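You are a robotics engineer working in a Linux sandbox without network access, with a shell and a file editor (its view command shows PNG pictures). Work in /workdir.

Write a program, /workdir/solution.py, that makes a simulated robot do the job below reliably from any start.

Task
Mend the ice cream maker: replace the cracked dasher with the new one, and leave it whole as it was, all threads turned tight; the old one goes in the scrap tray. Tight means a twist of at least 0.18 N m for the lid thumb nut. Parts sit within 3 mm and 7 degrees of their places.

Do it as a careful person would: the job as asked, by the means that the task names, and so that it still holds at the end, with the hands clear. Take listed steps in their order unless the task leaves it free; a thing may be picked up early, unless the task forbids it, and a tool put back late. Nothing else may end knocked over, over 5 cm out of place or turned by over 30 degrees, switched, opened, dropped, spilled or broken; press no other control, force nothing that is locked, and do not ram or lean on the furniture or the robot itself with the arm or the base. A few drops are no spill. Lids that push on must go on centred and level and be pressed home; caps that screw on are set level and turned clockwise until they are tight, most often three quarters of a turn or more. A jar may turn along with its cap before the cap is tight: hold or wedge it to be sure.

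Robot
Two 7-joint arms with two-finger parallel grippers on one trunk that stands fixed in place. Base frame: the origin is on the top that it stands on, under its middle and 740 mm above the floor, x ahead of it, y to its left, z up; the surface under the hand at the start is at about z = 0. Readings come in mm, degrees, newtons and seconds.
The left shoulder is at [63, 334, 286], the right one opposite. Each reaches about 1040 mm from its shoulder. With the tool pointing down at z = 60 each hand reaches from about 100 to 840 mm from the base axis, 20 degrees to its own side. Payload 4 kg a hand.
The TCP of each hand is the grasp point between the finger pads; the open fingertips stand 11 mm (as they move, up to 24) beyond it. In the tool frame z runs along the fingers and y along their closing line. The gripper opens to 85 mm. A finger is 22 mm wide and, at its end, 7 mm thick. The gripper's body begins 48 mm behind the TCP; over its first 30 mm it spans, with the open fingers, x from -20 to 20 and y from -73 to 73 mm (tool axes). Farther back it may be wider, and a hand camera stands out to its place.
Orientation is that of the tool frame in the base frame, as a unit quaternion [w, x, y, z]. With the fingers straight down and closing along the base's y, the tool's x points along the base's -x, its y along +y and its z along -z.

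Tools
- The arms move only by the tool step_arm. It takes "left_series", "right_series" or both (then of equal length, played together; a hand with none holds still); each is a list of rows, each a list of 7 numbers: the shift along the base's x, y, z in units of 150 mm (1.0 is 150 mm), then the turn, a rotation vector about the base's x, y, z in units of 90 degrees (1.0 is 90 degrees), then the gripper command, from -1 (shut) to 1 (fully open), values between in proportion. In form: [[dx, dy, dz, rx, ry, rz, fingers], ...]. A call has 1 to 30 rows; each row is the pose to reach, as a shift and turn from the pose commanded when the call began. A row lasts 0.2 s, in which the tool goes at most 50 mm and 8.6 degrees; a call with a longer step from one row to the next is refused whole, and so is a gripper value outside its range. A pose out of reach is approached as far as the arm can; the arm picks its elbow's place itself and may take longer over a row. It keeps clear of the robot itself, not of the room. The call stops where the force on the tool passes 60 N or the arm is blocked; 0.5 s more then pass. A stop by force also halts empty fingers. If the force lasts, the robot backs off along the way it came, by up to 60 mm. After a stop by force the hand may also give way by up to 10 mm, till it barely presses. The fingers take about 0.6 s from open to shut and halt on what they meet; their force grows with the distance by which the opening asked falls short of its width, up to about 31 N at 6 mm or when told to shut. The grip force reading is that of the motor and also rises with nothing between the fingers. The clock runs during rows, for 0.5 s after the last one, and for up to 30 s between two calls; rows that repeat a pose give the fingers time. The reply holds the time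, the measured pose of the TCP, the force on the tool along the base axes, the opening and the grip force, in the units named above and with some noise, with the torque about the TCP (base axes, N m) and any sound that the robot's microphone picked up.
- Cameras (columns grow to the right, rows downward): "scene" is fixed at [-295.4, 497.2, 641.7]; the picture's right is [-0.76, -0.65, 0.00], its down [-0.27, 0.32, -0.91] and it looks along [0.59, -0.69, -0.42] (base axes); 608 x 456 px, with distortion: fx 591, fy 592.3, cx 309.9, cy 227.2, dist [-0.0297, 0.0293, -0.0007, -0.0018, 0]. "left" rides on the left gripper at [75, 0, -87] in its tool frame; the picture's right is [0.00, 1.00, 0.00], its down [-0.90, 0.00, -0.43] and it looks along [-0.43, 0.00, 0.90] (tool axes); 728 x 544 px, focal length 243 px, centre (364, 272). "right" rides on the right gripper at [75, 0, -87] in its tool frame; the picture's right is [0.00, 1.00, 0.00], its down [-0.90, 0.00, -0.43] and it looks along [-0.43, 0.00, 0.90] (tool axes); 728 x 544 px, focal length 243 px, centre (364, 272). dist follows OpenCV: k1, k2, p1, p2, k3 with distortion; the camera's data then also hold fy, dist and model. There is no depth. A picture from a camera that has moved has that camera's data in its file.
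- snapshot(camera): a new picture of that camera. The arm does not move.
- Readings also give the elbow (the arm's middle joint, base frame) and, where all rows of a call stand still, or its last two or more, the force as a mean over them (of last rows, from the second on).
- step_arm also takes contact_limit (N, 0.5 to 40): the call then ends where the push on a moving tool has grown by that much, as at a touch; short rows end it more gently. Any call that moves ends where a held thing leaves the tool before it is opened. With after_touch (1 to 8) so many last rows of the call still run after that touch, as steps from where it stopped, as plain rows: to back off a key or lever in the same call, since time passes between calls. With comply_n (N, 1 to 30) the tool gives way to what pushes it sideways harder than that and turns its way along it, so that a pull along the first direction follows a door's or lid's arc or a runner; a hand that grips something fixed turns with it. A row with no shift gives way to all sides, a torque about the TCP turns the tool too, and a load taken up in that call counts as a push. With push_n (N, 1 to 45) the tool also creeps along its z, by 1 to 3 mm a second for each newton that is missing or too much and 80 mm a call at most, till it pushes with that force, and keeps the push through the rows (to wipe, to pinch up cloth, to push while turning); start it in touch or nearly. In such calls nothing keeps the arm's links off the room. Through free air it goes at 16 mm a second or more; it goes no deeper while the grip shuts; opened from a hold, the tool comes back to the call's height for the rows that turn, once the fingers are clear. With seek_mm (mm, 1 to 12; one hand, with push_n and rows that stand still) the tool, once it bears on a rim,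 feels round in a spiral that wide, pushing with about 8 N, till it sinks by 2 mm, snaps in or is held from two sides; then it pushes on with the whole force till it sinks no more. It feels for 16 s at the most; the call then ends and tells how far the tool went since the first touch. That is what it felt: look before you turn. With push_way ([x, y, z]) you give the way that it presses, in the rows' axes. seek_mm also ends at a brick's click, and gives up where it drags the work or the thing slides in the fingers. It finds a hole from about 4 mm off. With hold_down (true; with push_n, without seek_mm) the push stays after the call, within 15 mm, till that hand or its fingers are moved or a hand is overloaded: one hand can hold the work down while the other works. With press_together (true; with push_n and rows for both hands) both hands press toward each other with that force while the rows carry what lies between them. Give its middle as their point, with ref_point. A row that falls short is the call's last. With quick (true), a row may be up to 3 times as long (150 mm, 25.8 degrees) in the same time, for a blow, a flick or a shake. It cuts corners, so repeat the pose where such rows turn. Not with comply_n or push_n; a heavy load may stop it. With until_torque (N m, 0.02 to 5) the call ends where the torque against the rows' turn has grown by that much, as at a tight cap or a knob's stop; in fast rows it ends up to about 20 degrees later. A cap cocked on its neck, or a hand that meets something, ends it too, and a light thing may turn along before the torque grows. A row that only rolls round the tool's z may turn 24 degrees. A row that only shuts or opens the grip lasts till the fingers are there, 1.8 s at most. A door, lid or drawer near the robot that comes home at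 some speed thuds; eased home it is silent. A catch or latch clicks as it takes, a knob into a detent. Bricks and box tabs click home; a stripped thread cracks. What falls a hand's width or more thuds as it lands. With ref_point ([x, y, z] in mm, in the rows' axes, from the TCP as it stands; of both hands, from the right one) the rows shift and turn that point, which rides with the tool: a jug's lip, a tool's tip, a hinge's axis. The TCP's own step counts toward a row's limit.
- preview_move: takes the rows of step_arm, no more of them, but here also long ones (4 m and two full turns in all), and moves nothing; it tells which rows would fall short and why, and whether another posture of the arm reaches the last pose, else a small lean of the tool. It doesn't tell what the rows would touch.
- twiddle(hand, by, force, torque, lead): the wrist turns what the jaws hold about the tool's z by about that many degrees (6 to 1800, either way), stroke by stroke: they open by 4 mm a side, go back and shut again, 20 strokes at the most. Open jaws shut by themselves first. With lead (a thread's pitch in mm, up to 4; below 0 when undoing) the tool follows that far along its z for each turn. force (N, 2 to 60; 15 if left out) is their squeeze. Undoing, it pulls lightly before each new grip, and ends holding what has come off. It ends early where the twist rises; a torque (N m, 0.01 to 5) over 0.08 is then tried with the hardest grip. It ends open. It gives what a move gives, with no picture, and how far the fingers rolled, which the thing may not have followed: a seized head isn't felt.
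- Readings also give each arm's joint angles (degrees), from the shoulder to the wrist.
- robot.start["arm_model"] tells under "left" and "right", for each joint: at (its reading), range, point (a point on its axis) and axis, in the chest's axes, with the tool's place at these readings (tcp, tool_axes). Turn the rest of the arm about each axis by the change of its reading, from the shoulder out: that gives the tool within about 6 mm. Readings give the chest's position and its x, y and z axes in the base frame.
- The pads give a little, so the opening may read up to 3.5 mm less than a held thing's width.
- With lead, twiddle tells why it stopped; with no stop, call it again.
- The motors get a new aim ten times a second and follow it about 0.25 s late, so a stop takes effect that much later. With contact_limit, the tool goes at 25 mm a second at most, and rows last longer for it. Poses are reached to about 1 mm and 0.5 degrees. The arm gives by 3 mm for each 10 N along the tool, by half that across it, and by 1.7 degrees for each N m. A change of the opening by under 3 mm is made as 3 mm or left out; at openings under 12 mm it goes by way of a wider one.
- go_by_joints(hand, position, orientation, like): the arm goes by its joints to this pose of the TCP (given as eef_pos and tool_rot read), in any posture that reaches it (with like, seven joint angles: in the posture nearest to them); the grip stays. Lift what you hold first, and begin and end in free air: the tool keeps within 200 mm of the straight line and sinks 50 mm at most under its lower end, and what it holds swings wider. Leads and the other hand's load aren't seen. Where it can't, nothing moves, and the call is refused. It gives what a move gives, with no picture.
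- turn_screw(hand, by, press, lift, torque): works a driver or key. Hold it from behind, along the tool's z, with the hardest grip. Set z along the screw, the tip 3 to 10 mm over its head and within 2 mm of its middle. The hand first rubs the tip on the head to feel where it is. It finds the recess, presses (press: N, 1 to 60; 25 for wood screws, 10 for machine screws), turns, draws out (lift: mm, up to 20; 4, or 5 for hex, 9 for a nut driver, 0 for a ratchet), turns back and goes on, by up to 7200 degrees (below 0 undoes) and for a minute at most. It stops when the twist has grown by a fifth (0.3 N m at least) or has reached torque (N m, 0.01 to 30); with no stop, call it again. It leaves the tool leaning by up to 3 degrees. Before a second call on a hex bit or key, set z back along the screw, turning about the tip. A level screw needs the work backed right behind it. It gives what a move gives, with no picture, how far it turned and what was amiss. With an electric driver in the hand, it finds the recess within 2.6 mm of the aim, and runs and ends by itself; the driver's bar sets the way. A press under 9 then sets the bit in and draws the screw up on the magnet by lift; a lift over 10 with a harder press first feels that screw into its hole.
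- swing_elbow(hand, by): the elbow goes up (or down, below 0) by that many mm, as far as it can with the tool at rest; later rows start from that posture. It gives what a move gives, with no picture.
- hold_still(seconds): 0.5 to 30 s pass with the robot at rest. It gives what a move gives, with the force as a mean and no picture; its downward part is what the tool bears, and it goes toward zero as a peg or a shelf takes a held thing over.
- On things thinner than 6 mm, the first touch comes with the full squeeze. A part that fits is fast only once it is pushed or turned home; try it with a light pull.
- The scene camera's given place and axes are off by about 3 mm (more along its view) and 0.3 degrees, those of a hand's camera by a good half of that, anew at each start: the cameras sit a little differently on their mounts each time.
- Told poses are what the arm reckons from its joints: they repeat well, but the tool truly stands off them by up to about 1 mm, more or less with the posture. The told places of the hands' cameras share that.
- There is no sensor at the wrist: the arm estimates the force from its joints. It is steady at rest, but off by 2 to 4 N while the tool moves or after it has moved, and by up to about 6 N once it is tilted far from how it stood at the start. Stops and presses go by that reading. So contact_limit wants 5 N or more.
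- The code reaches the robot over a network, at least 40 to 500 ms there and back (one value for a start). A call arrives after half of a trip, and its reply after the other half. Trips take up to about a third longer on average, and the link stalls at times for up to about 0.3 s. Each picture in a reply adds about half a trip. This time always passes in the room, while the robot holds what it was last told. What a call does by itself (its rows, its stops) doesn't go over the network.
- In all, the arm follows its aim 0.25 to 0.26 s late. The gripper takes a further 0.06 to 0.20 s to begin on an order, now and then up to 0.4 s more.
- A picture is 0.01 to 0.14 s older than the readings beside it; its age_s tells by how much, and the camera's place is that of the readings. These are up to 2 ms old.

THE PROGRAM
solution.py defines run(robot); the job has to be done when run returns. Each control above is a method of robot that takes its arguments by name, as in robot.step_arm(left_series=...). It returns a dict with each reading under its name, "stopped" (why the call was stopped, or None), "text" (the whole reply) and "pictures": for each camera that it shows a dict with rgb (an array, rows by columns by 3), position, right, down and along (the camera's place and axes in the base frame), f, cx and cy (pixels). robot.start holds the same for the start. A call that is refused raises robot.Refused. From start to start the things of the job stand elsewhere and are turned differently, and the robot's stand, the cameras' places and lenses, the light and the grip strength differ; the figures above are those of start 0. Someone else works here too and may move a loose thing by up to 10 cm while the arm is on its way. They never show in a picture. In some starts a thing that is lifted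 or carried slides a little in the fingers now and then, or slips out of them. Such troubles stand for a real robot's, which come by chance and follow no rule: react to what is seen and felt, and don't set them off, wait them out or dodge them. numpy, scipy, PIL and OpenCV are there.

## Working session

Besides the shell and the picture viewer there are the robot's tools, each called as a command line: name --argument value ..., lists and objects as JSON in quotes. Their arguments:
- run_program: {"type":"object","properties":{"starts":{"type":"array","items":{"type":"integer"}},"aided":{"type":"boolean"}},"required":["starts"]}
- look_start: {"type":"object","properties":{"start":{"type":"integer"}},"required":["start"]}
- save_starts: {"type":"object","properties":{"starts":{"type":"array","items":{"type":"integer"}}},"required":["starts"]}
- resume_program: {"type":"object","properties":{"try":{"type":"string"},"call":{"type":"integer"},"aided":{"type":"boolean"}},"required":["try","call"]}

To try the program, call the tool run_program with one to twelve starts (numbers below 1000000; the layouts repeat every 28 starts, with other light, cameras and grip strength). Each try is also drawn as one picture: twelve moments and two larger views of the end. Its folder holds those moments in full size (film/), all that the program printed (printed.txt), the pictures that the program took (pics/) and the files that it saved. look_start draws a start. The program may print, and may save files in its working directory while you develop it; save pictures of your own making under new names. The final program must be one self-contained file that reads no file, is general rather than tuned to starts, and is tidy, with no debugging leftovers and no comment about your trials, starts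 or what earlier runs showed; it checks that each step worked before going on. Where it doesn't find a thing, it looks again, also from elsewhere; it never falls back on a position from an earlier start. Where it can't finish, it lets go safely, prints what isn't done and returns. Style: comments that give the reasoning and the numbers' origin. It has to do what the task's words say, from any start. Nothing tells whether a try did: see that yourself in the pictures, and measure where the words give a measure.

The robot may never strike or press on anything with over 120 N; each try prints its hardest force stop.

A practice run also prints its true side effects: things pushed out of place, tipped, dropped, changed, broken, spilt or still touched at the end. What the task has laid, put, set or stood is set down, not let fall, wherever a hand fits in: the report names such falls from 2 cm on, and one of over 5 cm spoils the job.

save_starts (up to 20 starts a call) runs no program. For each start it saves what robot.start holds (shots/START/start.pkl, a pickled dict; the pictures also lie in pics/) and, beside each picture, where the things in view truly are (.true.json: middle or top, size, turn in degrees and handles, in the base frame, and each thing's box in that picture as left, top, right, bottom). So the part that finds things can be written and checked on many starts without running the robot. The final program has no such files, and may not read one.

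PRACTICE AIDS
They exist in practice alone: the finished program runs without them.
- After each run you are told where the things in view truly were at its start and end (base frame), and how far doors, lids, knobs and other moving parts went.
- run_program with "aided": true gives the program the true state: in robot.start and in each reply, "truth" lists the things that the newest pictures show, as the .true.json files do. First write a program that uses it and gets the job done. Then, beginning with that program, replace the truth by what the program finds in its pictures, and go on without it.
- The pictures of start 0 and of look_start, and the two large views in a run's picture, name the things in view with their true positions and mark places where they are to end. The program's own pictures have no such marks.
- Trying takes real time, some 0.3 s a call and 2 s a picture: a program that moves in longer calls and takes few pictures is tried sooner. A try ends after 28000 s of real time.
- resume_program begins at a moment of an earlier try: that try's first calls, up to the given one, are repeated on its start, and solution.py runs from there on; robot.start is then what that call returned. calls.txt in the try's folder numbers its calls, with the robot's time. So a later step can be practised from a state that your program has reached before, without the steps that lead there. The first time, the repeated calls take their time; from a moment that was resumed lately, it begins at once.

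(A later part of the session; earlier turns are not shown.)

View /workdir/dev/m1.png

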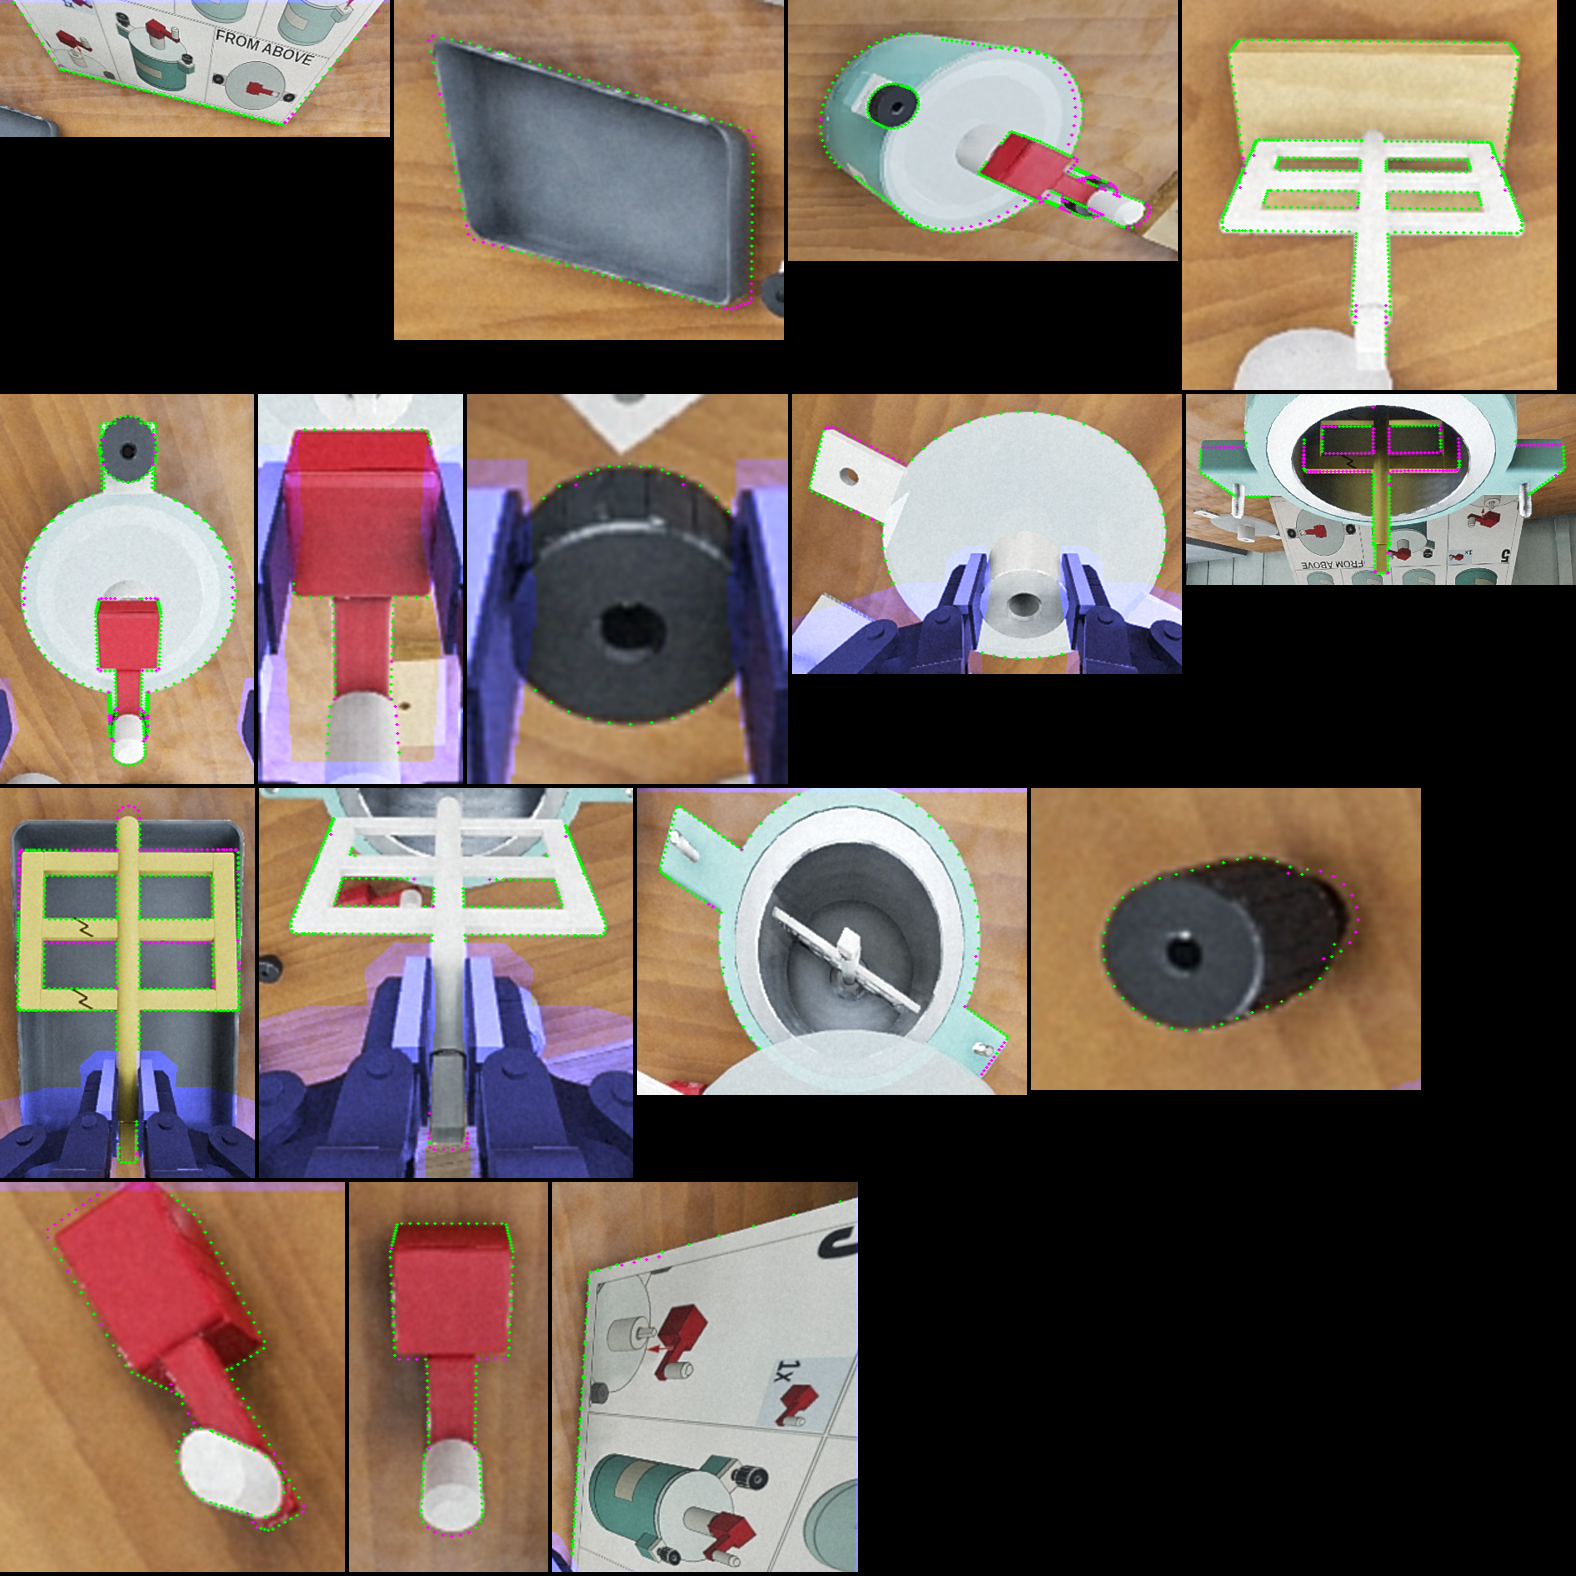

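```bash
cd /workdir/dev; wc -l src/*.py *.py; cat src/00_head.py src/10_things.py
```

```text
   74 src/00_head.py
  187 src/10_things.py
  167 src/20_arm.py
  166 src/30_vision.py
  218 src/40_plan.py
  217 src/50_job.py
   38 src/60_run.py
   39 aid.py
   43 cal.py
   38 cal2.py
   15 cal3.py
   16 crop.py
   69 ds.py
   87 fake.py
   43 geo.py
   34 kin.py
   17 lay.py
   67 lib0.py
   51 log.py
   15 mont.py
   21 plotlay.py
   24 t1.py
   27 t2.py
   26 t3.py
   39 t4.py
   12 t5.py
   21 t6.py
   15 t7.py
   26 t8.py
   10 t9.py
 1822 total
"""Mend the ice cream maker: replace the cracked dasher with the new one.

The order is the leaflet's, backwards and then forwards: crank, thumb nuts and lid come off and
wait on the table, the cracked dasher is laid in the scrap tray, the new one is stood in the can,
and lid, nuts and crank go back on.

Every thing is a model of a few boxes and cylinders. The models serve to find the things in the
pictures, to fit their outlines for an exact place, and to keep the arms clear of them. The hand
looks before each grip and before each setting down, and goes the last stretch by touch. A step
that meets something unexpected raises Trouble and is planned anew from what is seen then.

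Units are mm, degrees and newtons; poses are 4 x 4 matrices, in the base frame unless told otherwise.
"""
from functools import cache
from itertools import product

import cv2
import numpy as np
from numpy.linalg import inv, norm
from scipy.ndimage import gaussian_filter1d
from scipy.spatial import ConvexHull
from scipy.spatial.transform import Rotation


class Trouble(Exception):
    """A step did not go as expected; the text says what was seen or felt."""


# ---------------------------------------------------------------------------------------- poses

def motion(way, rotation):
    """The pose that turns by a rotation vector and then shifts; stacks of them give a stack."""
    way, rotation = np.broadcast_arrays(way, np.radians(rotation))
    pose = np.tile(np.eye(4), (*way.shape[:-1], 1, 1))
    pose[..., :3, 3] = way
    pose[..., :3, :3] = Rotation.from_rotvec(rotation.reshape(-1, 3).copy()).as_matrix().reshape(*way.shape, 3)
    return pose


def shift(x=0.0, y=0.0, z=0.0):
    return motion(np.stack(np.broadcast_arrays(x, y, z), -1), np.zeros(3))


def turn(x=0.0, y=0.0, z=0.0):
    return motion(np.zeros(3), np.stack(np.broadcast_arrays(x, y, z), -1))


def apply(pose, points):
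    """Points carried along by one pose, or by each of a stack of poses."""
    return points @ np.swapaxes(pose[..., :3, :3], -1, -2) + pose[..., None, :3, 3]


def yaw_of(pose):
    return np.degrees(np.arctan2(pose[1, 0], pose[0, 0]))


def lean_of(tools):
    """How far tool poses lean from pointing straight down."""
    return np.degrees(np.arccos(np.clip(-tools[..., 2, 2], -1, 1)))


def difference(start, end):
    """The shift and the rotation vector, in base axes, that lead from one pose to another."""
    rotation = Rotation.from_matrix(end[:3, :3] @ start[:3, :3].T)
    return end[:3, 3] - start[:3, 3], rotation.as_rotvec(degrees=True)


def apart(one, other, mm, degrees):
    step, rotation = difference(one, other)
    return norm(step) > mm or norm(rotation) > degrees


DOWN = np.diag([-1.0, 1.0, -1.0, 1.0])  # fingers straight down, closing along y


# --------------------------------------------------------------------------------------- things

WHITE, PALE, GREY, BLACK, RED, YELLOW, PINE, PLAIN = range(8)  # PLAIN pieces are not looked for


class Piece:
    """A box or an upright cylinder of one colour, in the frame of the thing it belongs to.

    `hollow` makes a vessel of it, open at the top: the thickness of its wall and of its floor.
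    """

    def __init__(self, colour, is_round, half, pose, hollow=None):
        self.colour, self.is_round, self.half, self.pose = colour, is_round, np.array(half, float), pose
        self.hollow = hollow

    def distance(self, points):
        """Distance of points (in the piece's own frame) from its surface, negative inside."""
        over = np.abs(points) - self.half
        if self.is_round:
            over = np.stack([np.hypot(points[..., 0], points[..., 1]) - self.half[0], over[..., 2]], -1)
        distance = norm(np.maximum(over, 0), axis=-1) + np.minimum(over.max(-1), 0)
        if self.hollow:
            wall, floor = self.hollow
            within = np.minimum(-over[..., :-1].max(-1) - wall, points[..., 2] + self.half[2] - floor)
            return np.maximum(distance, within)
        return distance

    def hit(self, eye, rays):
        """At what multiple of its length each ray from the eye meets the piece; infinite if never."""
        rays = np.where(rays == 0, 1e-9, rays)
        middle, spread = -eye / rays, self.half / np.abs(rays)
        if self.is_round:
            square = (rays[:, :2] ** 2).sum(1, keepdims=True)
            middle[:, :2] = nearest = -rays[:, :2] @ eye[:2, None] / square
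            chord = nearest ** 2 + (self.half[0] ** 2 - eye[:2] @ eye[:2]) / square
            spread[:, :2] = np.sign(chord) * np.sqrt(np.abs(chord))
        enter, leave = (middle - spread).max(1), (middle + spread).min(1)
        is_open = self.distance(eye + enter[:, None] * rays) > 0.01 if self.hollow else False
        return np.where((enter > 0) & (enter < leave), np.where(is_open, leave, enter), np.inf)

    def edges(self):
        """Rows for points along the edges: place, the two faces' normals, radius and inner depth.

        The flanks of a cylinder depend on the view: they are points of its axis, with a radius.
        """
        axes, depth = np.eye(3), np.median(self.half)
        spacing = max(2.5, depth / 10)

        def along(axis):
            count = int(2 * self.half[axis] / spacing) + 1
            return np.outer((2 * np.arange(count) + 1) / count - 1, self.half * axes[axis])

        if self.is_round:
            angles = np.linspace(0, 2 * np.pi, int(2 * np.pi * self.half[0] / spacing), endpoint=False)
            sides = np.stack([np.cos(angles), np.sin(angles), 0 * angles], 1)
            rows = [((side + end) * self.half, side, end, 0) for side in sides for end in (axes[2], -axes[2])]
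            rows += [(point, axes[0], side, self.half[0]) for point in along(2) for side in (axes[1], -axes[1])]
        else:
            rows = [(point + (first + second) * self.half, first, second, 0) for k in range(3) for point in along(k)
                    for first in (axes[k - 1], -axes[k - 1]) for second in (axes[k - 2], -axes[k - 2])]
        return np.array([np.r_[(*row, depth)] for row in rows])


def box(colour, xs, ys, zs, pose=np.eye(4), hollow=None):
    low, high = np.array([xs, ys, zs], float).T
    return Piece(colour, False, (high - low) / 2, pose @ shift(*(high + low) / 2), hollow)


def cylinder(colour, radius, zs, x=0.0, y=0.0, hollow=None):
    return Piece(colour, True, (radius, radius, (zs[1] - zs[0]) / 2), shift(x, y, np.mean(zs)), hollow)


# The sizes are measured in the hand cameras' pictures. Each origin lies in the underside; x runs
# along the ears of tub and lid, the crank's arm, the dasher's paddle and the long side of the rest.
STUD_X = 88.0
TUB = [cylinder(PALE, 70, (0, 115), hollow=(19, 18)),
       box(PALE, (65, 101), (-14, 14), (101, 115)), box(PALE, (-101, -65), (-14, 14), (101, 115)),
       cylinder(PLAIN, 3, (115, 135), STUD_X), cylinder(PLAIN, 3, (115, 135), -STUD_X)]
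LID = [cylinder(PALE, 70, (0, 6)), box(PALE, (-102, 102), (-15, 15), (0, 6)), cylinder(PALE, 18, (6, 38))]
NUT = [cylinder(BLACK, 14, (9, 21)), cylinder(BLACK, 9, (0, 9))]
CRANK = [box(RED, (-16, 16), (-16, 16), (0, 24)), box(RED, (0, 61), (-7, 7), (16, 24)),
         cylinder(WHITE, 8.5, (24, 46), 52)]
HOLDER = [box(PINE, (-55, 55), (-35, 35), (0, 21))]
TRAY = [box(GREY, (-100, 100), (-70, 70), (0, 30), hollow=(3, 4))]
LEAFLET = [box(PALE, (-210, 210), (0, 297), (-3, 0), shift(y=-96) @ turn(x=63)),
           box(PALE, (-210, 210), (-96, 96), (0, 3))]


def dasher(colour):
    return [cylinder(colour, 5, (0, 135)), box(colour, (-3.75, 3.75), (-3.75, 3.75), (135, 152)),
            *[box(colour, (x - 5, x + 5), (-2, 2), (17, 87)) for x in (-43, 43)],
            *[box(colour, (-48, 48), (-2, 2), (z - 4.5, z + 4.5)) for z in (21.5, 52, 82.5)]]


PINCH = 10.0  # the middle of the closed pads' useful length lies this far beyond the TCP


def grasps(height, yaws, leans):
    """Tool poses in a part's frame that pinch it at that height, leaning about the closing line."""
    return np.array([shift(z=height) @ turn(z=yaw) @ DOWN @ turn(y=lean) @ shift(z=-PINCH)
                     for yaw in yaws for lean in leans])


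class Thing:
    """A rigid thing. It rests `on` another thing, in a hand or (None) on the table."""

    def __init__(self, name, pieces, on=None, local=None):
        self.name, self.pieces, self.on, self.local = name, pieces, on, local
        signs = np.array(list(product((-1, 1), repeat=3)))
        self.corners = np.vstack([apply(p.pose, signs * p.half) for p in pieces])
        self.low, self.high = self.corners.min(0), self.corners.max(0)
        axes = [np.linspace(a, b, int((b - a) / 20) + 2) for a, b in zip(self.low, self.high)]
        grid = np.array(list(product(*axes)))
        self.points = grid[self.distance(grid, np.eye(4)) < 8]  # a rough cloud for clearance checks

    @property
    def pose(self):
        return self.local if self.on is None else self.on.pose @ self.local

    @property
    def root(self):
        """The lowest thing of the stack that this one belongs to."""
        return self.on.root if isinstance(self.on, Thing) else self

    def rest(self, on, pose):
        self.on, self.local = on, pose if on is None else inv(on.pose) @ pose

    def distance(self, points, pose=None):
        pose = self.pose if pose is None else pose
        return np.min([p.distance(apply(inv(pose @ p.pose), points)) for p in self.pieces], axis=0)


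class Part(Thing):
    """A thing that is handled.

    seat: its place in the tub's frame; width: the finger gap that holds it; lift: the way up from
    the seat into free air; entry: how high over the seat it can first meet the machine;
    nudges: offsets to feel round with when it does not go in at once.
    """

    def __init__(self, name, pieces, on, seat, grips, width, lift, entry, nudges=()):
        super().__init__(name, pieces, on, seat)
        self.seat, self.grasps, self.width, self.lift, self.entry = seat, grips, width, lift, entry
        self.nudges = [np.eye(4), *nudges]


def ring(radius, count):
    return [shift(radius * np.cos(a), radius * np.sin(a))
            for a in np.linspace(0, 2 * np.pi, count, endpoint=False)]


class World:
    """What is known of the things on the table."""

    def __init__(self):
        self.tub, self.holder = Thing('tub', TUB), Thing('dasher holder', HOLDER)
        self.tray, self.leaflet = Thing('scrap tray', TRAY), Thing('leaflet', LEAFLET)
        # A slight lean lets an arm reach places that are too near or too far for an upright hand.
        slight = (0, -12, 12, -24, 24)
        # The nudges are about as wide as each fit's play: 1.2 mm for the crank's square hole,
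        # 0.7 mm for a nut, 0.7 degrees for the lid's two holes, 3 mm for the dasher.
        self.crank = Part('crank', CRANK, self.tub, shift(z=153), grasps(17, (0, 180), slight),
                          width=32, lift=60, entry=17, nudges=ring(1.6, 6))
        self.nuts = [Part(name, NUT, self.tub, shift(x, 0, 121), grasps(18.5, range(0, 360, 30), [0]),
                          width=28, lift=55, entry=14, nudges=ring(1.0, 6))
                     for name, x in (('first thumb nut', STUD_X), ('second thumb nut', -STUD_X))]
        self.lid = Part('lid', LID, self.tub, shift(z=115), grasps(26, (90, -90, 60, -60, 120, -120), slight),
                        width=36, lift=100, entry=55, nudges=[turn(z=a) for a in (0.9, -0.9, 1.8, -1.8)])
        # The cracked dasher is taken at a slant: tipped on by as much again,
        # it lies flat in the tray while the hand is still well above the rim.
        self.old = Part('cracked dasher', dasher(YELLOW), self.tub, shift(z=18),
                        grasps(125, (90, -90), (-30, -40, -50, -60, 50, 60)), width=10, lift=135, entry=97)
        self.new = Part('new dasher', dasher(WHITE), self.holder, shift(z=18),
                        grasps(122, (90, -90), slight), width=10, lift=135, entry=97, nudges=ring(3, 4))
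        self.new.local = shift(z=6)
        self.table = None  # the corners of its outline
        self.bases = [self.tub, self.holder, self.tray, self.leaflet]
        self.parts = [self.crank, *self.nuts, self.lid, self.old, self.new]

    def placed(self):
        """The things whose places are known."""
        return [thing for thing in self.bases + self.parts if thing.root.local is not None]

    def stack(self, thing):
        return [other for other in self.bases + self.parts if other.root is thing.root]
```

```bash
cd /workdir/dev; cat src/20_arm.py src/30_vision.py
```

```text
# ----------------------------------------------------------------------------------------- arms

UPPER_ARM, FOREARM, HAND = 421.0, 314.0, 309.5  # from arm_model: shoulder, elbow, wrist, TCP
OPEN = 85.0
TOUCH = 6.0  # N; the force estimate is off by up to 4 N in motion


class Arm:
    """One arm: its readings, its kinematics and its moves."""

    def __init__(self, robot, side):
        self.robot, self.side, self.sign = robot, side, 1 if side == 'left' else -1
        model, chest = robot.start['arm_model'][side], np.array(robot.start['chest position'])
        self.model_joints, self.model_axes = np.array(model['at']), np.array(model['axis'])
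        self.model_points = np.array(model['point']) + chest
        self.model_tool = shift(*np.array(model['tcp']) + chest)
        self.model_tool[:3, :3] = np.transpose(model['tool_axes'])
        stretched = self.forward(np.zeros((1, 7)))[1][0]
        self.shoulder = np.append(stretched[0, :2], stretched[1, 2])
        self.opening, self.load = OPEN, None
        self.read(robot.start)
        self.aim = self.pose.copy()  # the pose last commanded, from which the robot counts the rows

    def read(self, reply):
        w, x, y, z = reply[f'{self.side}_tool_rot']
        self.pose = shift(*reply[f'{self.side}_eef_pos'])
        self.pose[:3, :3] = Rotation.from_quat([x, y, z, w]).as_matrix()
        self.joints = np.array(reply[f'{self.side}_joint angles'])
        self.force = np.array(reply[f'{self.side}_wrist_force'])
        self.gap = reply[f'{self.side}_finger_gap']

    def forward(self, postures):
        """Tool poses and joint points for a stack of postures."""
        carried, points = np.tile(np.eye(4), (len(postures), 1, 1)), []
        for axis, point, change in zip(self.model_axes, self.model_points, (postures - self.model_joints).T):
            points.append(apply(carried, point[None])[:, 0])
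            step = np.tile(np.eye(4), (len(postures), 1, 1))
            step[:, :3, :3] = Rotation.from_rotvec(np.outer(change, axis), degrees=True).as_matrix()
            step[:, :3, 3] = point - step[:, :3, :3] @ point
            carried = carried @ step
        return carried @ self.model_tool, np.stack(points, 1)

    def inverse(self, poses, like=None):
        """Postures with the elbow straight up (third joint 0) for a stack of tool poses."""
        x, y, z = (poses[:, :3, 3] - HAND * poses[:, :3, 2] - self.shoulder).T
        out, heading = np.hypot(x, y), np.arctan2(y, x)
        cosine = (out * out + z * z - UPPER_ARM ** 2 - FOREARM ** 2) / (2 * UPPER_ARM * FOREARM)
        elbow = np.arccos(np.clip(cosine, -1, 1))
        pitch = np.arctan2(out, z) - np.arctan2(FOREARM * np.sin(elbow), UPPER_ARM + FOREARM * np.cos(elbow))
        forearm = Rotation.from_euler('ZY', np.stack([heading, pitch + elbow], 1))
        wrist = forearm.inv().as_matrix() @ poses[:, :3, :3] @ np.diag([-1, -1, 1])
        # Of the wrist's two ways to get there, take the one nearer to `like`, or else the easier one.
        ways = []
        for way in (1, -1):
            twist = np.arctan2(way * wrist[:, 1, 2], way * wrist[:, 0, 2])
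            bend = way * np.arccos(np.clip(wrist[:, 2, 2], -1, 1))
            roll = np.arctan2(way * wrist[:, 2, 1], -way * wrist[:, 2, 0])
            ways.append(np.degrees(np.stack([-self.sign * heading, pitch, 0 * pitch, elbow,
                                             self.sign * twist, bend, self.sign * roll], 1)))
        first, second = (self.strain(way) if like is None else np.abs(way - like)[:, 4] for way in ways)
        return np.where((first <= second)[:, None], *ways)

    @staticmethod
    def strain(postures):
        """A cost that grows toward the joints' limits and is infinite just short of them."""
        heading, _, _, elbow, twist, bend, roll = np.abs(postures).T
        roll = roll + np.minimum(twist, 40) / 2  # with a twisted forearm the roll drifts in straight moves
        cost = (np.maximum(elbow - 130, 0) / 8 + np.maximum(50 - elbow, 0) / 15 + np.maximum(25 - bend, 0) / 15
                + np.maximum(bend - 100, 0) / 15 + (roll / 150) ** 2 + twist / 150 + np.maximum(twist - 70, 0) / 20)
        within = (heading < 150) & (elbow > 14) & (elbow < 143) & (twist < 150) & (bend < 114) & (roll < 166)
        return np.where(within, cost, np.inf)

    def call(self, control, **arguments):
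        """Use a control of the robot, take its readings and see that the load is still there."""
        reply = control(**arguments)
        self.read(reply)
        self.aim = self.pose.copy()
        if self.load is not None and self.gap < self.load.width - 6:
            part, self.load = self.load, None
            part.on, part.local = None, None
            raise Trouble(f'the {part.name} slipped out of the fingers')
        if 'out of reach' in reply['text']:
            raise Trouble(f'the {self.side} arm fell short of its aim')
        return reply

    def step(self, way=(0, 0, 0), rotation=(0, 0, 0), mm=40.0, degrees=8.0, hold=0, **options):
        """Shift and turn in even rows of at most `mm` and `degrees`; True if an option stopped it."""
        count = int(max(norm(way) / mm, norm(rotation) / degrees)) + 1
        whole = np.append(np.divide(way, 150), np.divide(rotation, 90))
        rows = [[*map(float, whole * min((i + 1) / count, 1)), 2 * self.opening / OPEN - 1]
                for i in range(count + hold)]
        aim = turn(*rotation) @ self.aim
        aim[:3, 3] = self.aim[:3, 3] + way
        stopped = self.call(self.robot.step_arm, **{f'{self.side}_series': rows}, **options)['stopped']
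        if stopped and not options:
            raise Trouble(f'the {self.side} arm was stopped: {stopped}')
        if stopped:
            aim[2, 3] = self.pose[2, 3]
        if not apart(aim, self.pose, 5, 2):
            self.aim = aim
        return bool(stopped)

    def move(self, pose, **options):
        return self.step(*difference(self.aim, pose), **options)

    def feel(self, z, mm=5.0, beyond=0.0):
        """Go straight up or down to a height and a little `beyond` it, unless something is met.

        Gives how far short of the height the hand ends. An early stop counts only once it repeats,
        as the force estimate drifts. The stop comes 0.25 s late: rows of 2 mm add 8 N, of 5 mm 20 N.
        """
        way = np.sign(z - self.aim[2, 3])
        while True:
            before = self.pose[2, 3]
            rest = abs(z + way * beyond - self.aim[2, 3])
            stopped = self.step((0, 0, way * min(rest, 28 * mm)), mm=mm, contact_limit=TOUCH)
            short = way * (z - self.pose[2, 3])
            if short < 3 or way * (self.pose[2, 3] - before) < 1:
                return short
            if stopped:
                mm = min(mm, 2.0)

    def roll(self, angle, rise=0.0, **options):
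        """Turn the upright hand, anticlockwise seen from above. Faster rows would swing the elbow."""
        return self.step((0, 0, rise), (0, 0, angle), degrees=13, **options)

    def swing(self, first, last, pose):
        """Go by the joints from one posture to another, whose tool pose is given.

        The robot takes only ways that keep near the straight one, so a wide arc goes in halves.
        """
        middle = (first + last) / 2
        halfway = self.forward(middle[None])[0][0]
        way, rotation = difference(self.pose, pose)
        chord = turn(*rotation / 2) @ self.pose
        chord[:3, 3] = self.pose[:3, 3] + way / 2
        if not apart(halfway, chord, 80, 7):
            x, y, z, w = map(float, Rotation.from_matrix(pose[:3, :3]).as_quat())
            try:
                reply = self.call(self.robot.go_by_joints, hand=self.side, position=pose[:3, 3].tolist(),
                                  orientation=[w, x, y, z], like=last.tolist())
            except self.robot.Refused:
                if not apart(halfway, chord, 12, 3):
                    self.move(pose)
                    return
            else:
                if reply['stopped'] or apart(self.pose, pose, 8, 4):
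                    raise Trouble(f'the {self.side} arm did not arrive: {reply["stopped"]}')
                self.aim = pose.copy()
                return
        if np.abs(last - first).max() < 8:
            raise Trouble(f'the {self.side} arm cannot follow its way')
        self.swing(first, middle, halfway)
        self.swing(middle, last, pose)

    def jaws(self, opening):
        self.opening = opening
        self.step(hold=1)

    def grip(self, part):
        self.jaws(0)
        if abs(self.gap - part.width) > 4:  # the pads give by up to 3.5 mm
            found = self.gap
            self.jaws(min(part.width + 30, OPEN))
            raise Trouble(f'the fingers closed to {found:.0f} mm instead of on the {part.name}')



# --------------------------------------------------------------------------------------- vision

# A hand camera's nominal pose in the tool frame. The true one is off by a millimetre or two.
CAMERA = np.array([[0, -0.9027, -0.4303, 74.53], [1, 0, 0, 0.08], [0, -0.4303, 0.9027, -87.17], [0, 0, 0, 1]])
FLAT = np.array([1, 1, 0, 0, 0, 1])  # of three shifts and three turns, those that the table leaves free


def ramp(values, low, high):
    return np.clip((values - low) / (high - low), 0, 1)


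def fingertip(gap):
    """How far the fingertips stand beyond the TCP: they swing on arcs."""
    return 24 - 13 * (max(gap - 10, 0) / 75) ** 2


class View:
    """A picture from a hand: where it was taken, and how much each pixel looks like each colour."""

    def __init__(self, picture, arm):
        self.rgb, self.focal = picture['rgb'].astype(np.float32), picture['f']
        self.centre = np.array([picture['cx'], picture['cy']]) - 0.5
        self.camera = arm.pose @ arm.mount
        self.free = np.zeros(self.rgb.shape[:2], np.uint8)  # 0 on the border and on the gripper
        self.free[3:430, 3:-3] = 1
        tip, half = fingertip(arm.gap), arm.gap / 2
        finger = [*product((-11.5, 11.5), (half - 0.7, half + 10), (tip + 1.5, tip - 39)), (8, half + 17, tip - 5)]
        links = [*product((-15, 15), (half, half + 24), [tip - 31]), *product((-21, 21), (4, 130), [-75])]
        for points, side in product((finger, links), (1, -1)):
            pixels = self.project(apply(arm.pose, np.array(points) * [1, side, 1]))
            cv2.fillConvexPoly(self.free, cv2.convexHull(pixels.round().astype(np.int32)), 0)
        # Hues are differences of log levels; brightness counts from that of the table's wood.
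        r, g, b = np.moveaxis(np.log(cv2.GaussianBlur(self.rgb, (0, 0), 0.8) + 10), 2, 0)
        redness, yellowness = r - g, g - b
        warm = (redness + yellowness > 0.3) & (redness > 0.03) & (yellowness > 0.15) & (self.free > 0)
        wood = warm if warm.any() else self.free > 0
        light = np.minimum(g, b) - np.median(g[wood])
        warmth = (r - b) / max(np.median((r - b)[wood]), 0.4)
        self.features = redness, yellowness, light, warmth
        self.wood = warm & (redness > 0.1) & (warmth > 0.7 * np.percentile(warmth[wood], 90))
        self.glare = (self.rgb[self.free > 0, 0] > 252).mean()
        cool = ramp(warmth, 0.45, 0.25)
        self.colours = np.array([cool * ramp(light, -0.2, 0.1),
                                 cool * ramp(light, -0.7, -0.4),
                                 cool * ramp(light, 0.35, 0.15),
                                 ramp(r - np.median(r[wood]), -0.3, -0.55) * ramp(warmth, 0.8, 0.5),
                                 ramp(redness - yellowness, 0.2, 0.35),
                                 ramp(yellowness - 3 * redness, 0.05, 0.2),
                                 ramp(yellowness - 2 * redness, -0.05, 0.05) * (1 - cool)])

    def project(self, points):
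        local = (points - self.camera[:3, 3]) @ self.camera[:3, :3]
        return local[..., :2] / np.maximum(local[..., 2:], 1) * self.focal + self.centre

    def rays(self, pixels):
        return np.insert((pixels - self.centre) / self.focal, 2, 1, axis=-1) @ self.camera[:3, :3].T

    def index(self, points):
        """Rows and columns at which points are seen; those out of the picture fall on its border."""
        pixels = np.clip(self.project(points) + 0.5, 0, np.array(self.free.shape[::-1]) - 1).astype(int)
        return pixels[..., 1], pixels[..., 0]

    def cast(self, points, scene):
        """What lies first on the lines of sight through points: how far behind them, and its colour."""
        eye, reaches, colours = self.camera[:3, 3], [], []
        for thing, pose in scene:
            for piece in thing.pieces:
                local = inv(pose @ piece.pose)
                reaches.append(piece.hit(apply(local, eye[None])[0], (points - eye) @ local[:3, :3].T))
                colours.append(piece.colour)
        behind = (np.min(reaches, 0) - 1) * norm(points - eye, axis=1)
        return behind, np.where(np.isinf(behind), PLAIN, np.array(colours)[np.argmin(reaches, 0)])

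    def steps(self, points, outward, colours, reach):
        """Search across an outline for the picture's edges, out to about `reach` pixels.

        Gives the direction across, the offset of the likeliest edge and how clear that edge is.
        """
        pixels = self.project(points)
        along = self.project(points + np.cross(points - self.camera[:3, 3], outward) / 1000) - pixels
        across = along[:, ::-1] * [1, -1] / norm(along, axis=1)[:, None]
        offsets = np.arange(-reach - 4, reach + 4.1, 0.5)
        lines = (pixels[:, None] + offsets[:, None] * across[:, None]).astype(np.float32)
        levels = cv2.remap(self.rgb, lines, None, cv2.INTER_LINEAR, borderMode=cv2.BORDER_REPLICATE)
        slope = norm(gaussian_filter1d(levels, 1.5, axis=1, order=1), axis=2)
        own = np.zeros_like(slope)
        for colour in np.unique(colours):
            own[colours == colour] = cv2.remap(self.colours[colour], lines[colours == colour], None, cv2.INTER_LINEAR)
        before, here, after = slope[:, 3:-5], slope[:, 4:-4], slope[:, 5:-3]
        clear = (here > before) * (here >= after) * here / (here + 3) * own[:, :-8] * (1 - 0.7 * own[:, 8:])
        best = np.arange(len(points)), (clear * np.exp(-(offsets[4:-4] / reach) ** 2)).argmax(1)
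        peak = (before - after)[best] / np.minimum((before - 2 * here + after)[best], -1e-6) / 4
        return across, offsets[4:-4][best[1]] + np.clip(peak, -0.5, 0.5), clear[best]


class Shape:
    """The edges of a thing and of the parts that it carries, in its own frame."""

    def __init__(self, members):
        self.members, rows = members, []
        for thing, place in members:
            for piece in thing.pieces:
                pose, edges = place @ piece.pose, piece.edges()
                rows.append(np.c_[apply(pose, edges[:, :3]), edges[:, 3:6] @ pose[:3, :3].T,
                                  edges[:, 6:9] @ pose[:3, :3].T, edges[:, 9:], np.full(len(edges), piece.colour)])
        rows = np.vstack(rows)
        beside = rows[:, :3] + rows[:, 3:6] + rows[:, 6:9]
        buried = np.any([thing.distance(beside, place) < 0 for thing, place in members], axis=0) & (rows[:, 9] == 0)
        self.rows = RANDOM.permutation(rows[~buried & (rows[:, 11] != PLAIN)])

    def outline(self, view, poses, count=None):
        """Edge points and outward directions at each pose, and which of them are on the silhouette."""
        points, first, second, radius = np.split(self.rows[:count, :10], [3, 6, 9], axis=1)
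        eyes = np.einsum('...ji,...j->...i', poses[..., :3, :3], view.camera[:3, 3] - poses[..., :3, 3])
        a, b = (((points * normal).sum(1) - eyes @ normal.T)[..., None] for normal in (first, second))
        outward = (first * b - second * a) * np.where(radius > 0, 1, np.sign(b - a)) / (np.hypot(a, b) + 1e-9)
        shown = (radius > 0) | (a * b < 0)
        return apply(poses, points + radius * outward), outward @ np.swapaxes(poses[..., :3, :3], -1, -2), shown[..., 0]

    def match(self, views, poses, blur, count):
        """For each pose, how much more of the own colour lies `blur` mm inside the outline than outside."""
        depth, colours = np.minimum(self.rows[:count, 10:11], blur), self.rows[:count, 11].astype(int)
        scores = np.zeros(len(poses))
        for view, first in product(views, range(0, len(poses), 1000)):
            points, outward, shown = self.outline(view, poses[first:first + 1000], count)
            inner, outer = view.index(points - depth * outward), view.index(points + blur * outward)
            step = view.colours[(colours, *inner)] * (1 - view.colours[(colours, *outer)])
            scores[first:first + 1000] += (step * shown * view.free[inner] * view.free[outer]).sum(1) / (shown.sum(1) + 3)
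        return scores

    def visible(self, view, pose, scene):
        """The points of the outline that are neither hidden nor in front of their own colour."""
        points, outward, shown = self.outline(view, pose)
        shown &= view.free[view.index(points)] > 0
        points, outward, colours = points[shown], outward[shown], self.rows[shown, 11].astype(int)
        pixel = norm(points - view.camera[:3, 3], axis=1, keepdims=True) / view.focal
        behind, backdrop = view.cast(points + 2 * pixel * outward, scene + [(t, pose @ place) for t, place in self.members])
        shown = (behind > -5) & (np.maximum(backdrop, PALE) != np.maximum(colours, PALE))
        return points[shown], outward[shown], colours[shown]

    def fit(self, views, pose, frame, play, scene):
        """Lay the outline on the pictures' edges by moving it in a frame, about as far as `play` allows.

        Gives the pose, and the numbers of the outline's points that lie on an edge and that are in view.
        """
        moved, relative = np.zeros(6), inv(frame) @ pose
        for reach in (5, 4, 3, 2, 2, 2):
            nearby = (moved + np.eye(6) / 100) * play
            nudges = frame @ motion(nearby[:, :3], nearby[:, 3:]) @ relative @ inv(pose)
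            matrix, pull, met, seen = np.eye(6), -moved, 0, 0
            for view in views:
                points, outward, colours = self.visible(view, pose, scene)
                if len(points):
                    across, offsets, clear = view.steps(points, outward, colours, reach)
                    rates = 100 * ((view.project(apply(nudges, points)) - view.project(points)) * across).sum(2)
                    weighted = rates * clear / (1 + (2.5 * offsets / reach) ** 2)
                    matrix, pull = matrix + weighted @ rates.T, pull + weighted @ offsets
                    met, seen = met + ((np.abs(offsets) < 1.5) & (clear > 0.25)).sum(), seen + len(points)
            moved = moved + np.linalg.solve(matrix, pull)
            pose = frame @ motion(*np.split(moved * play, 2)) @ relative
        return pose, met, seen


RANDOM = np.random.default_rng(0)
```

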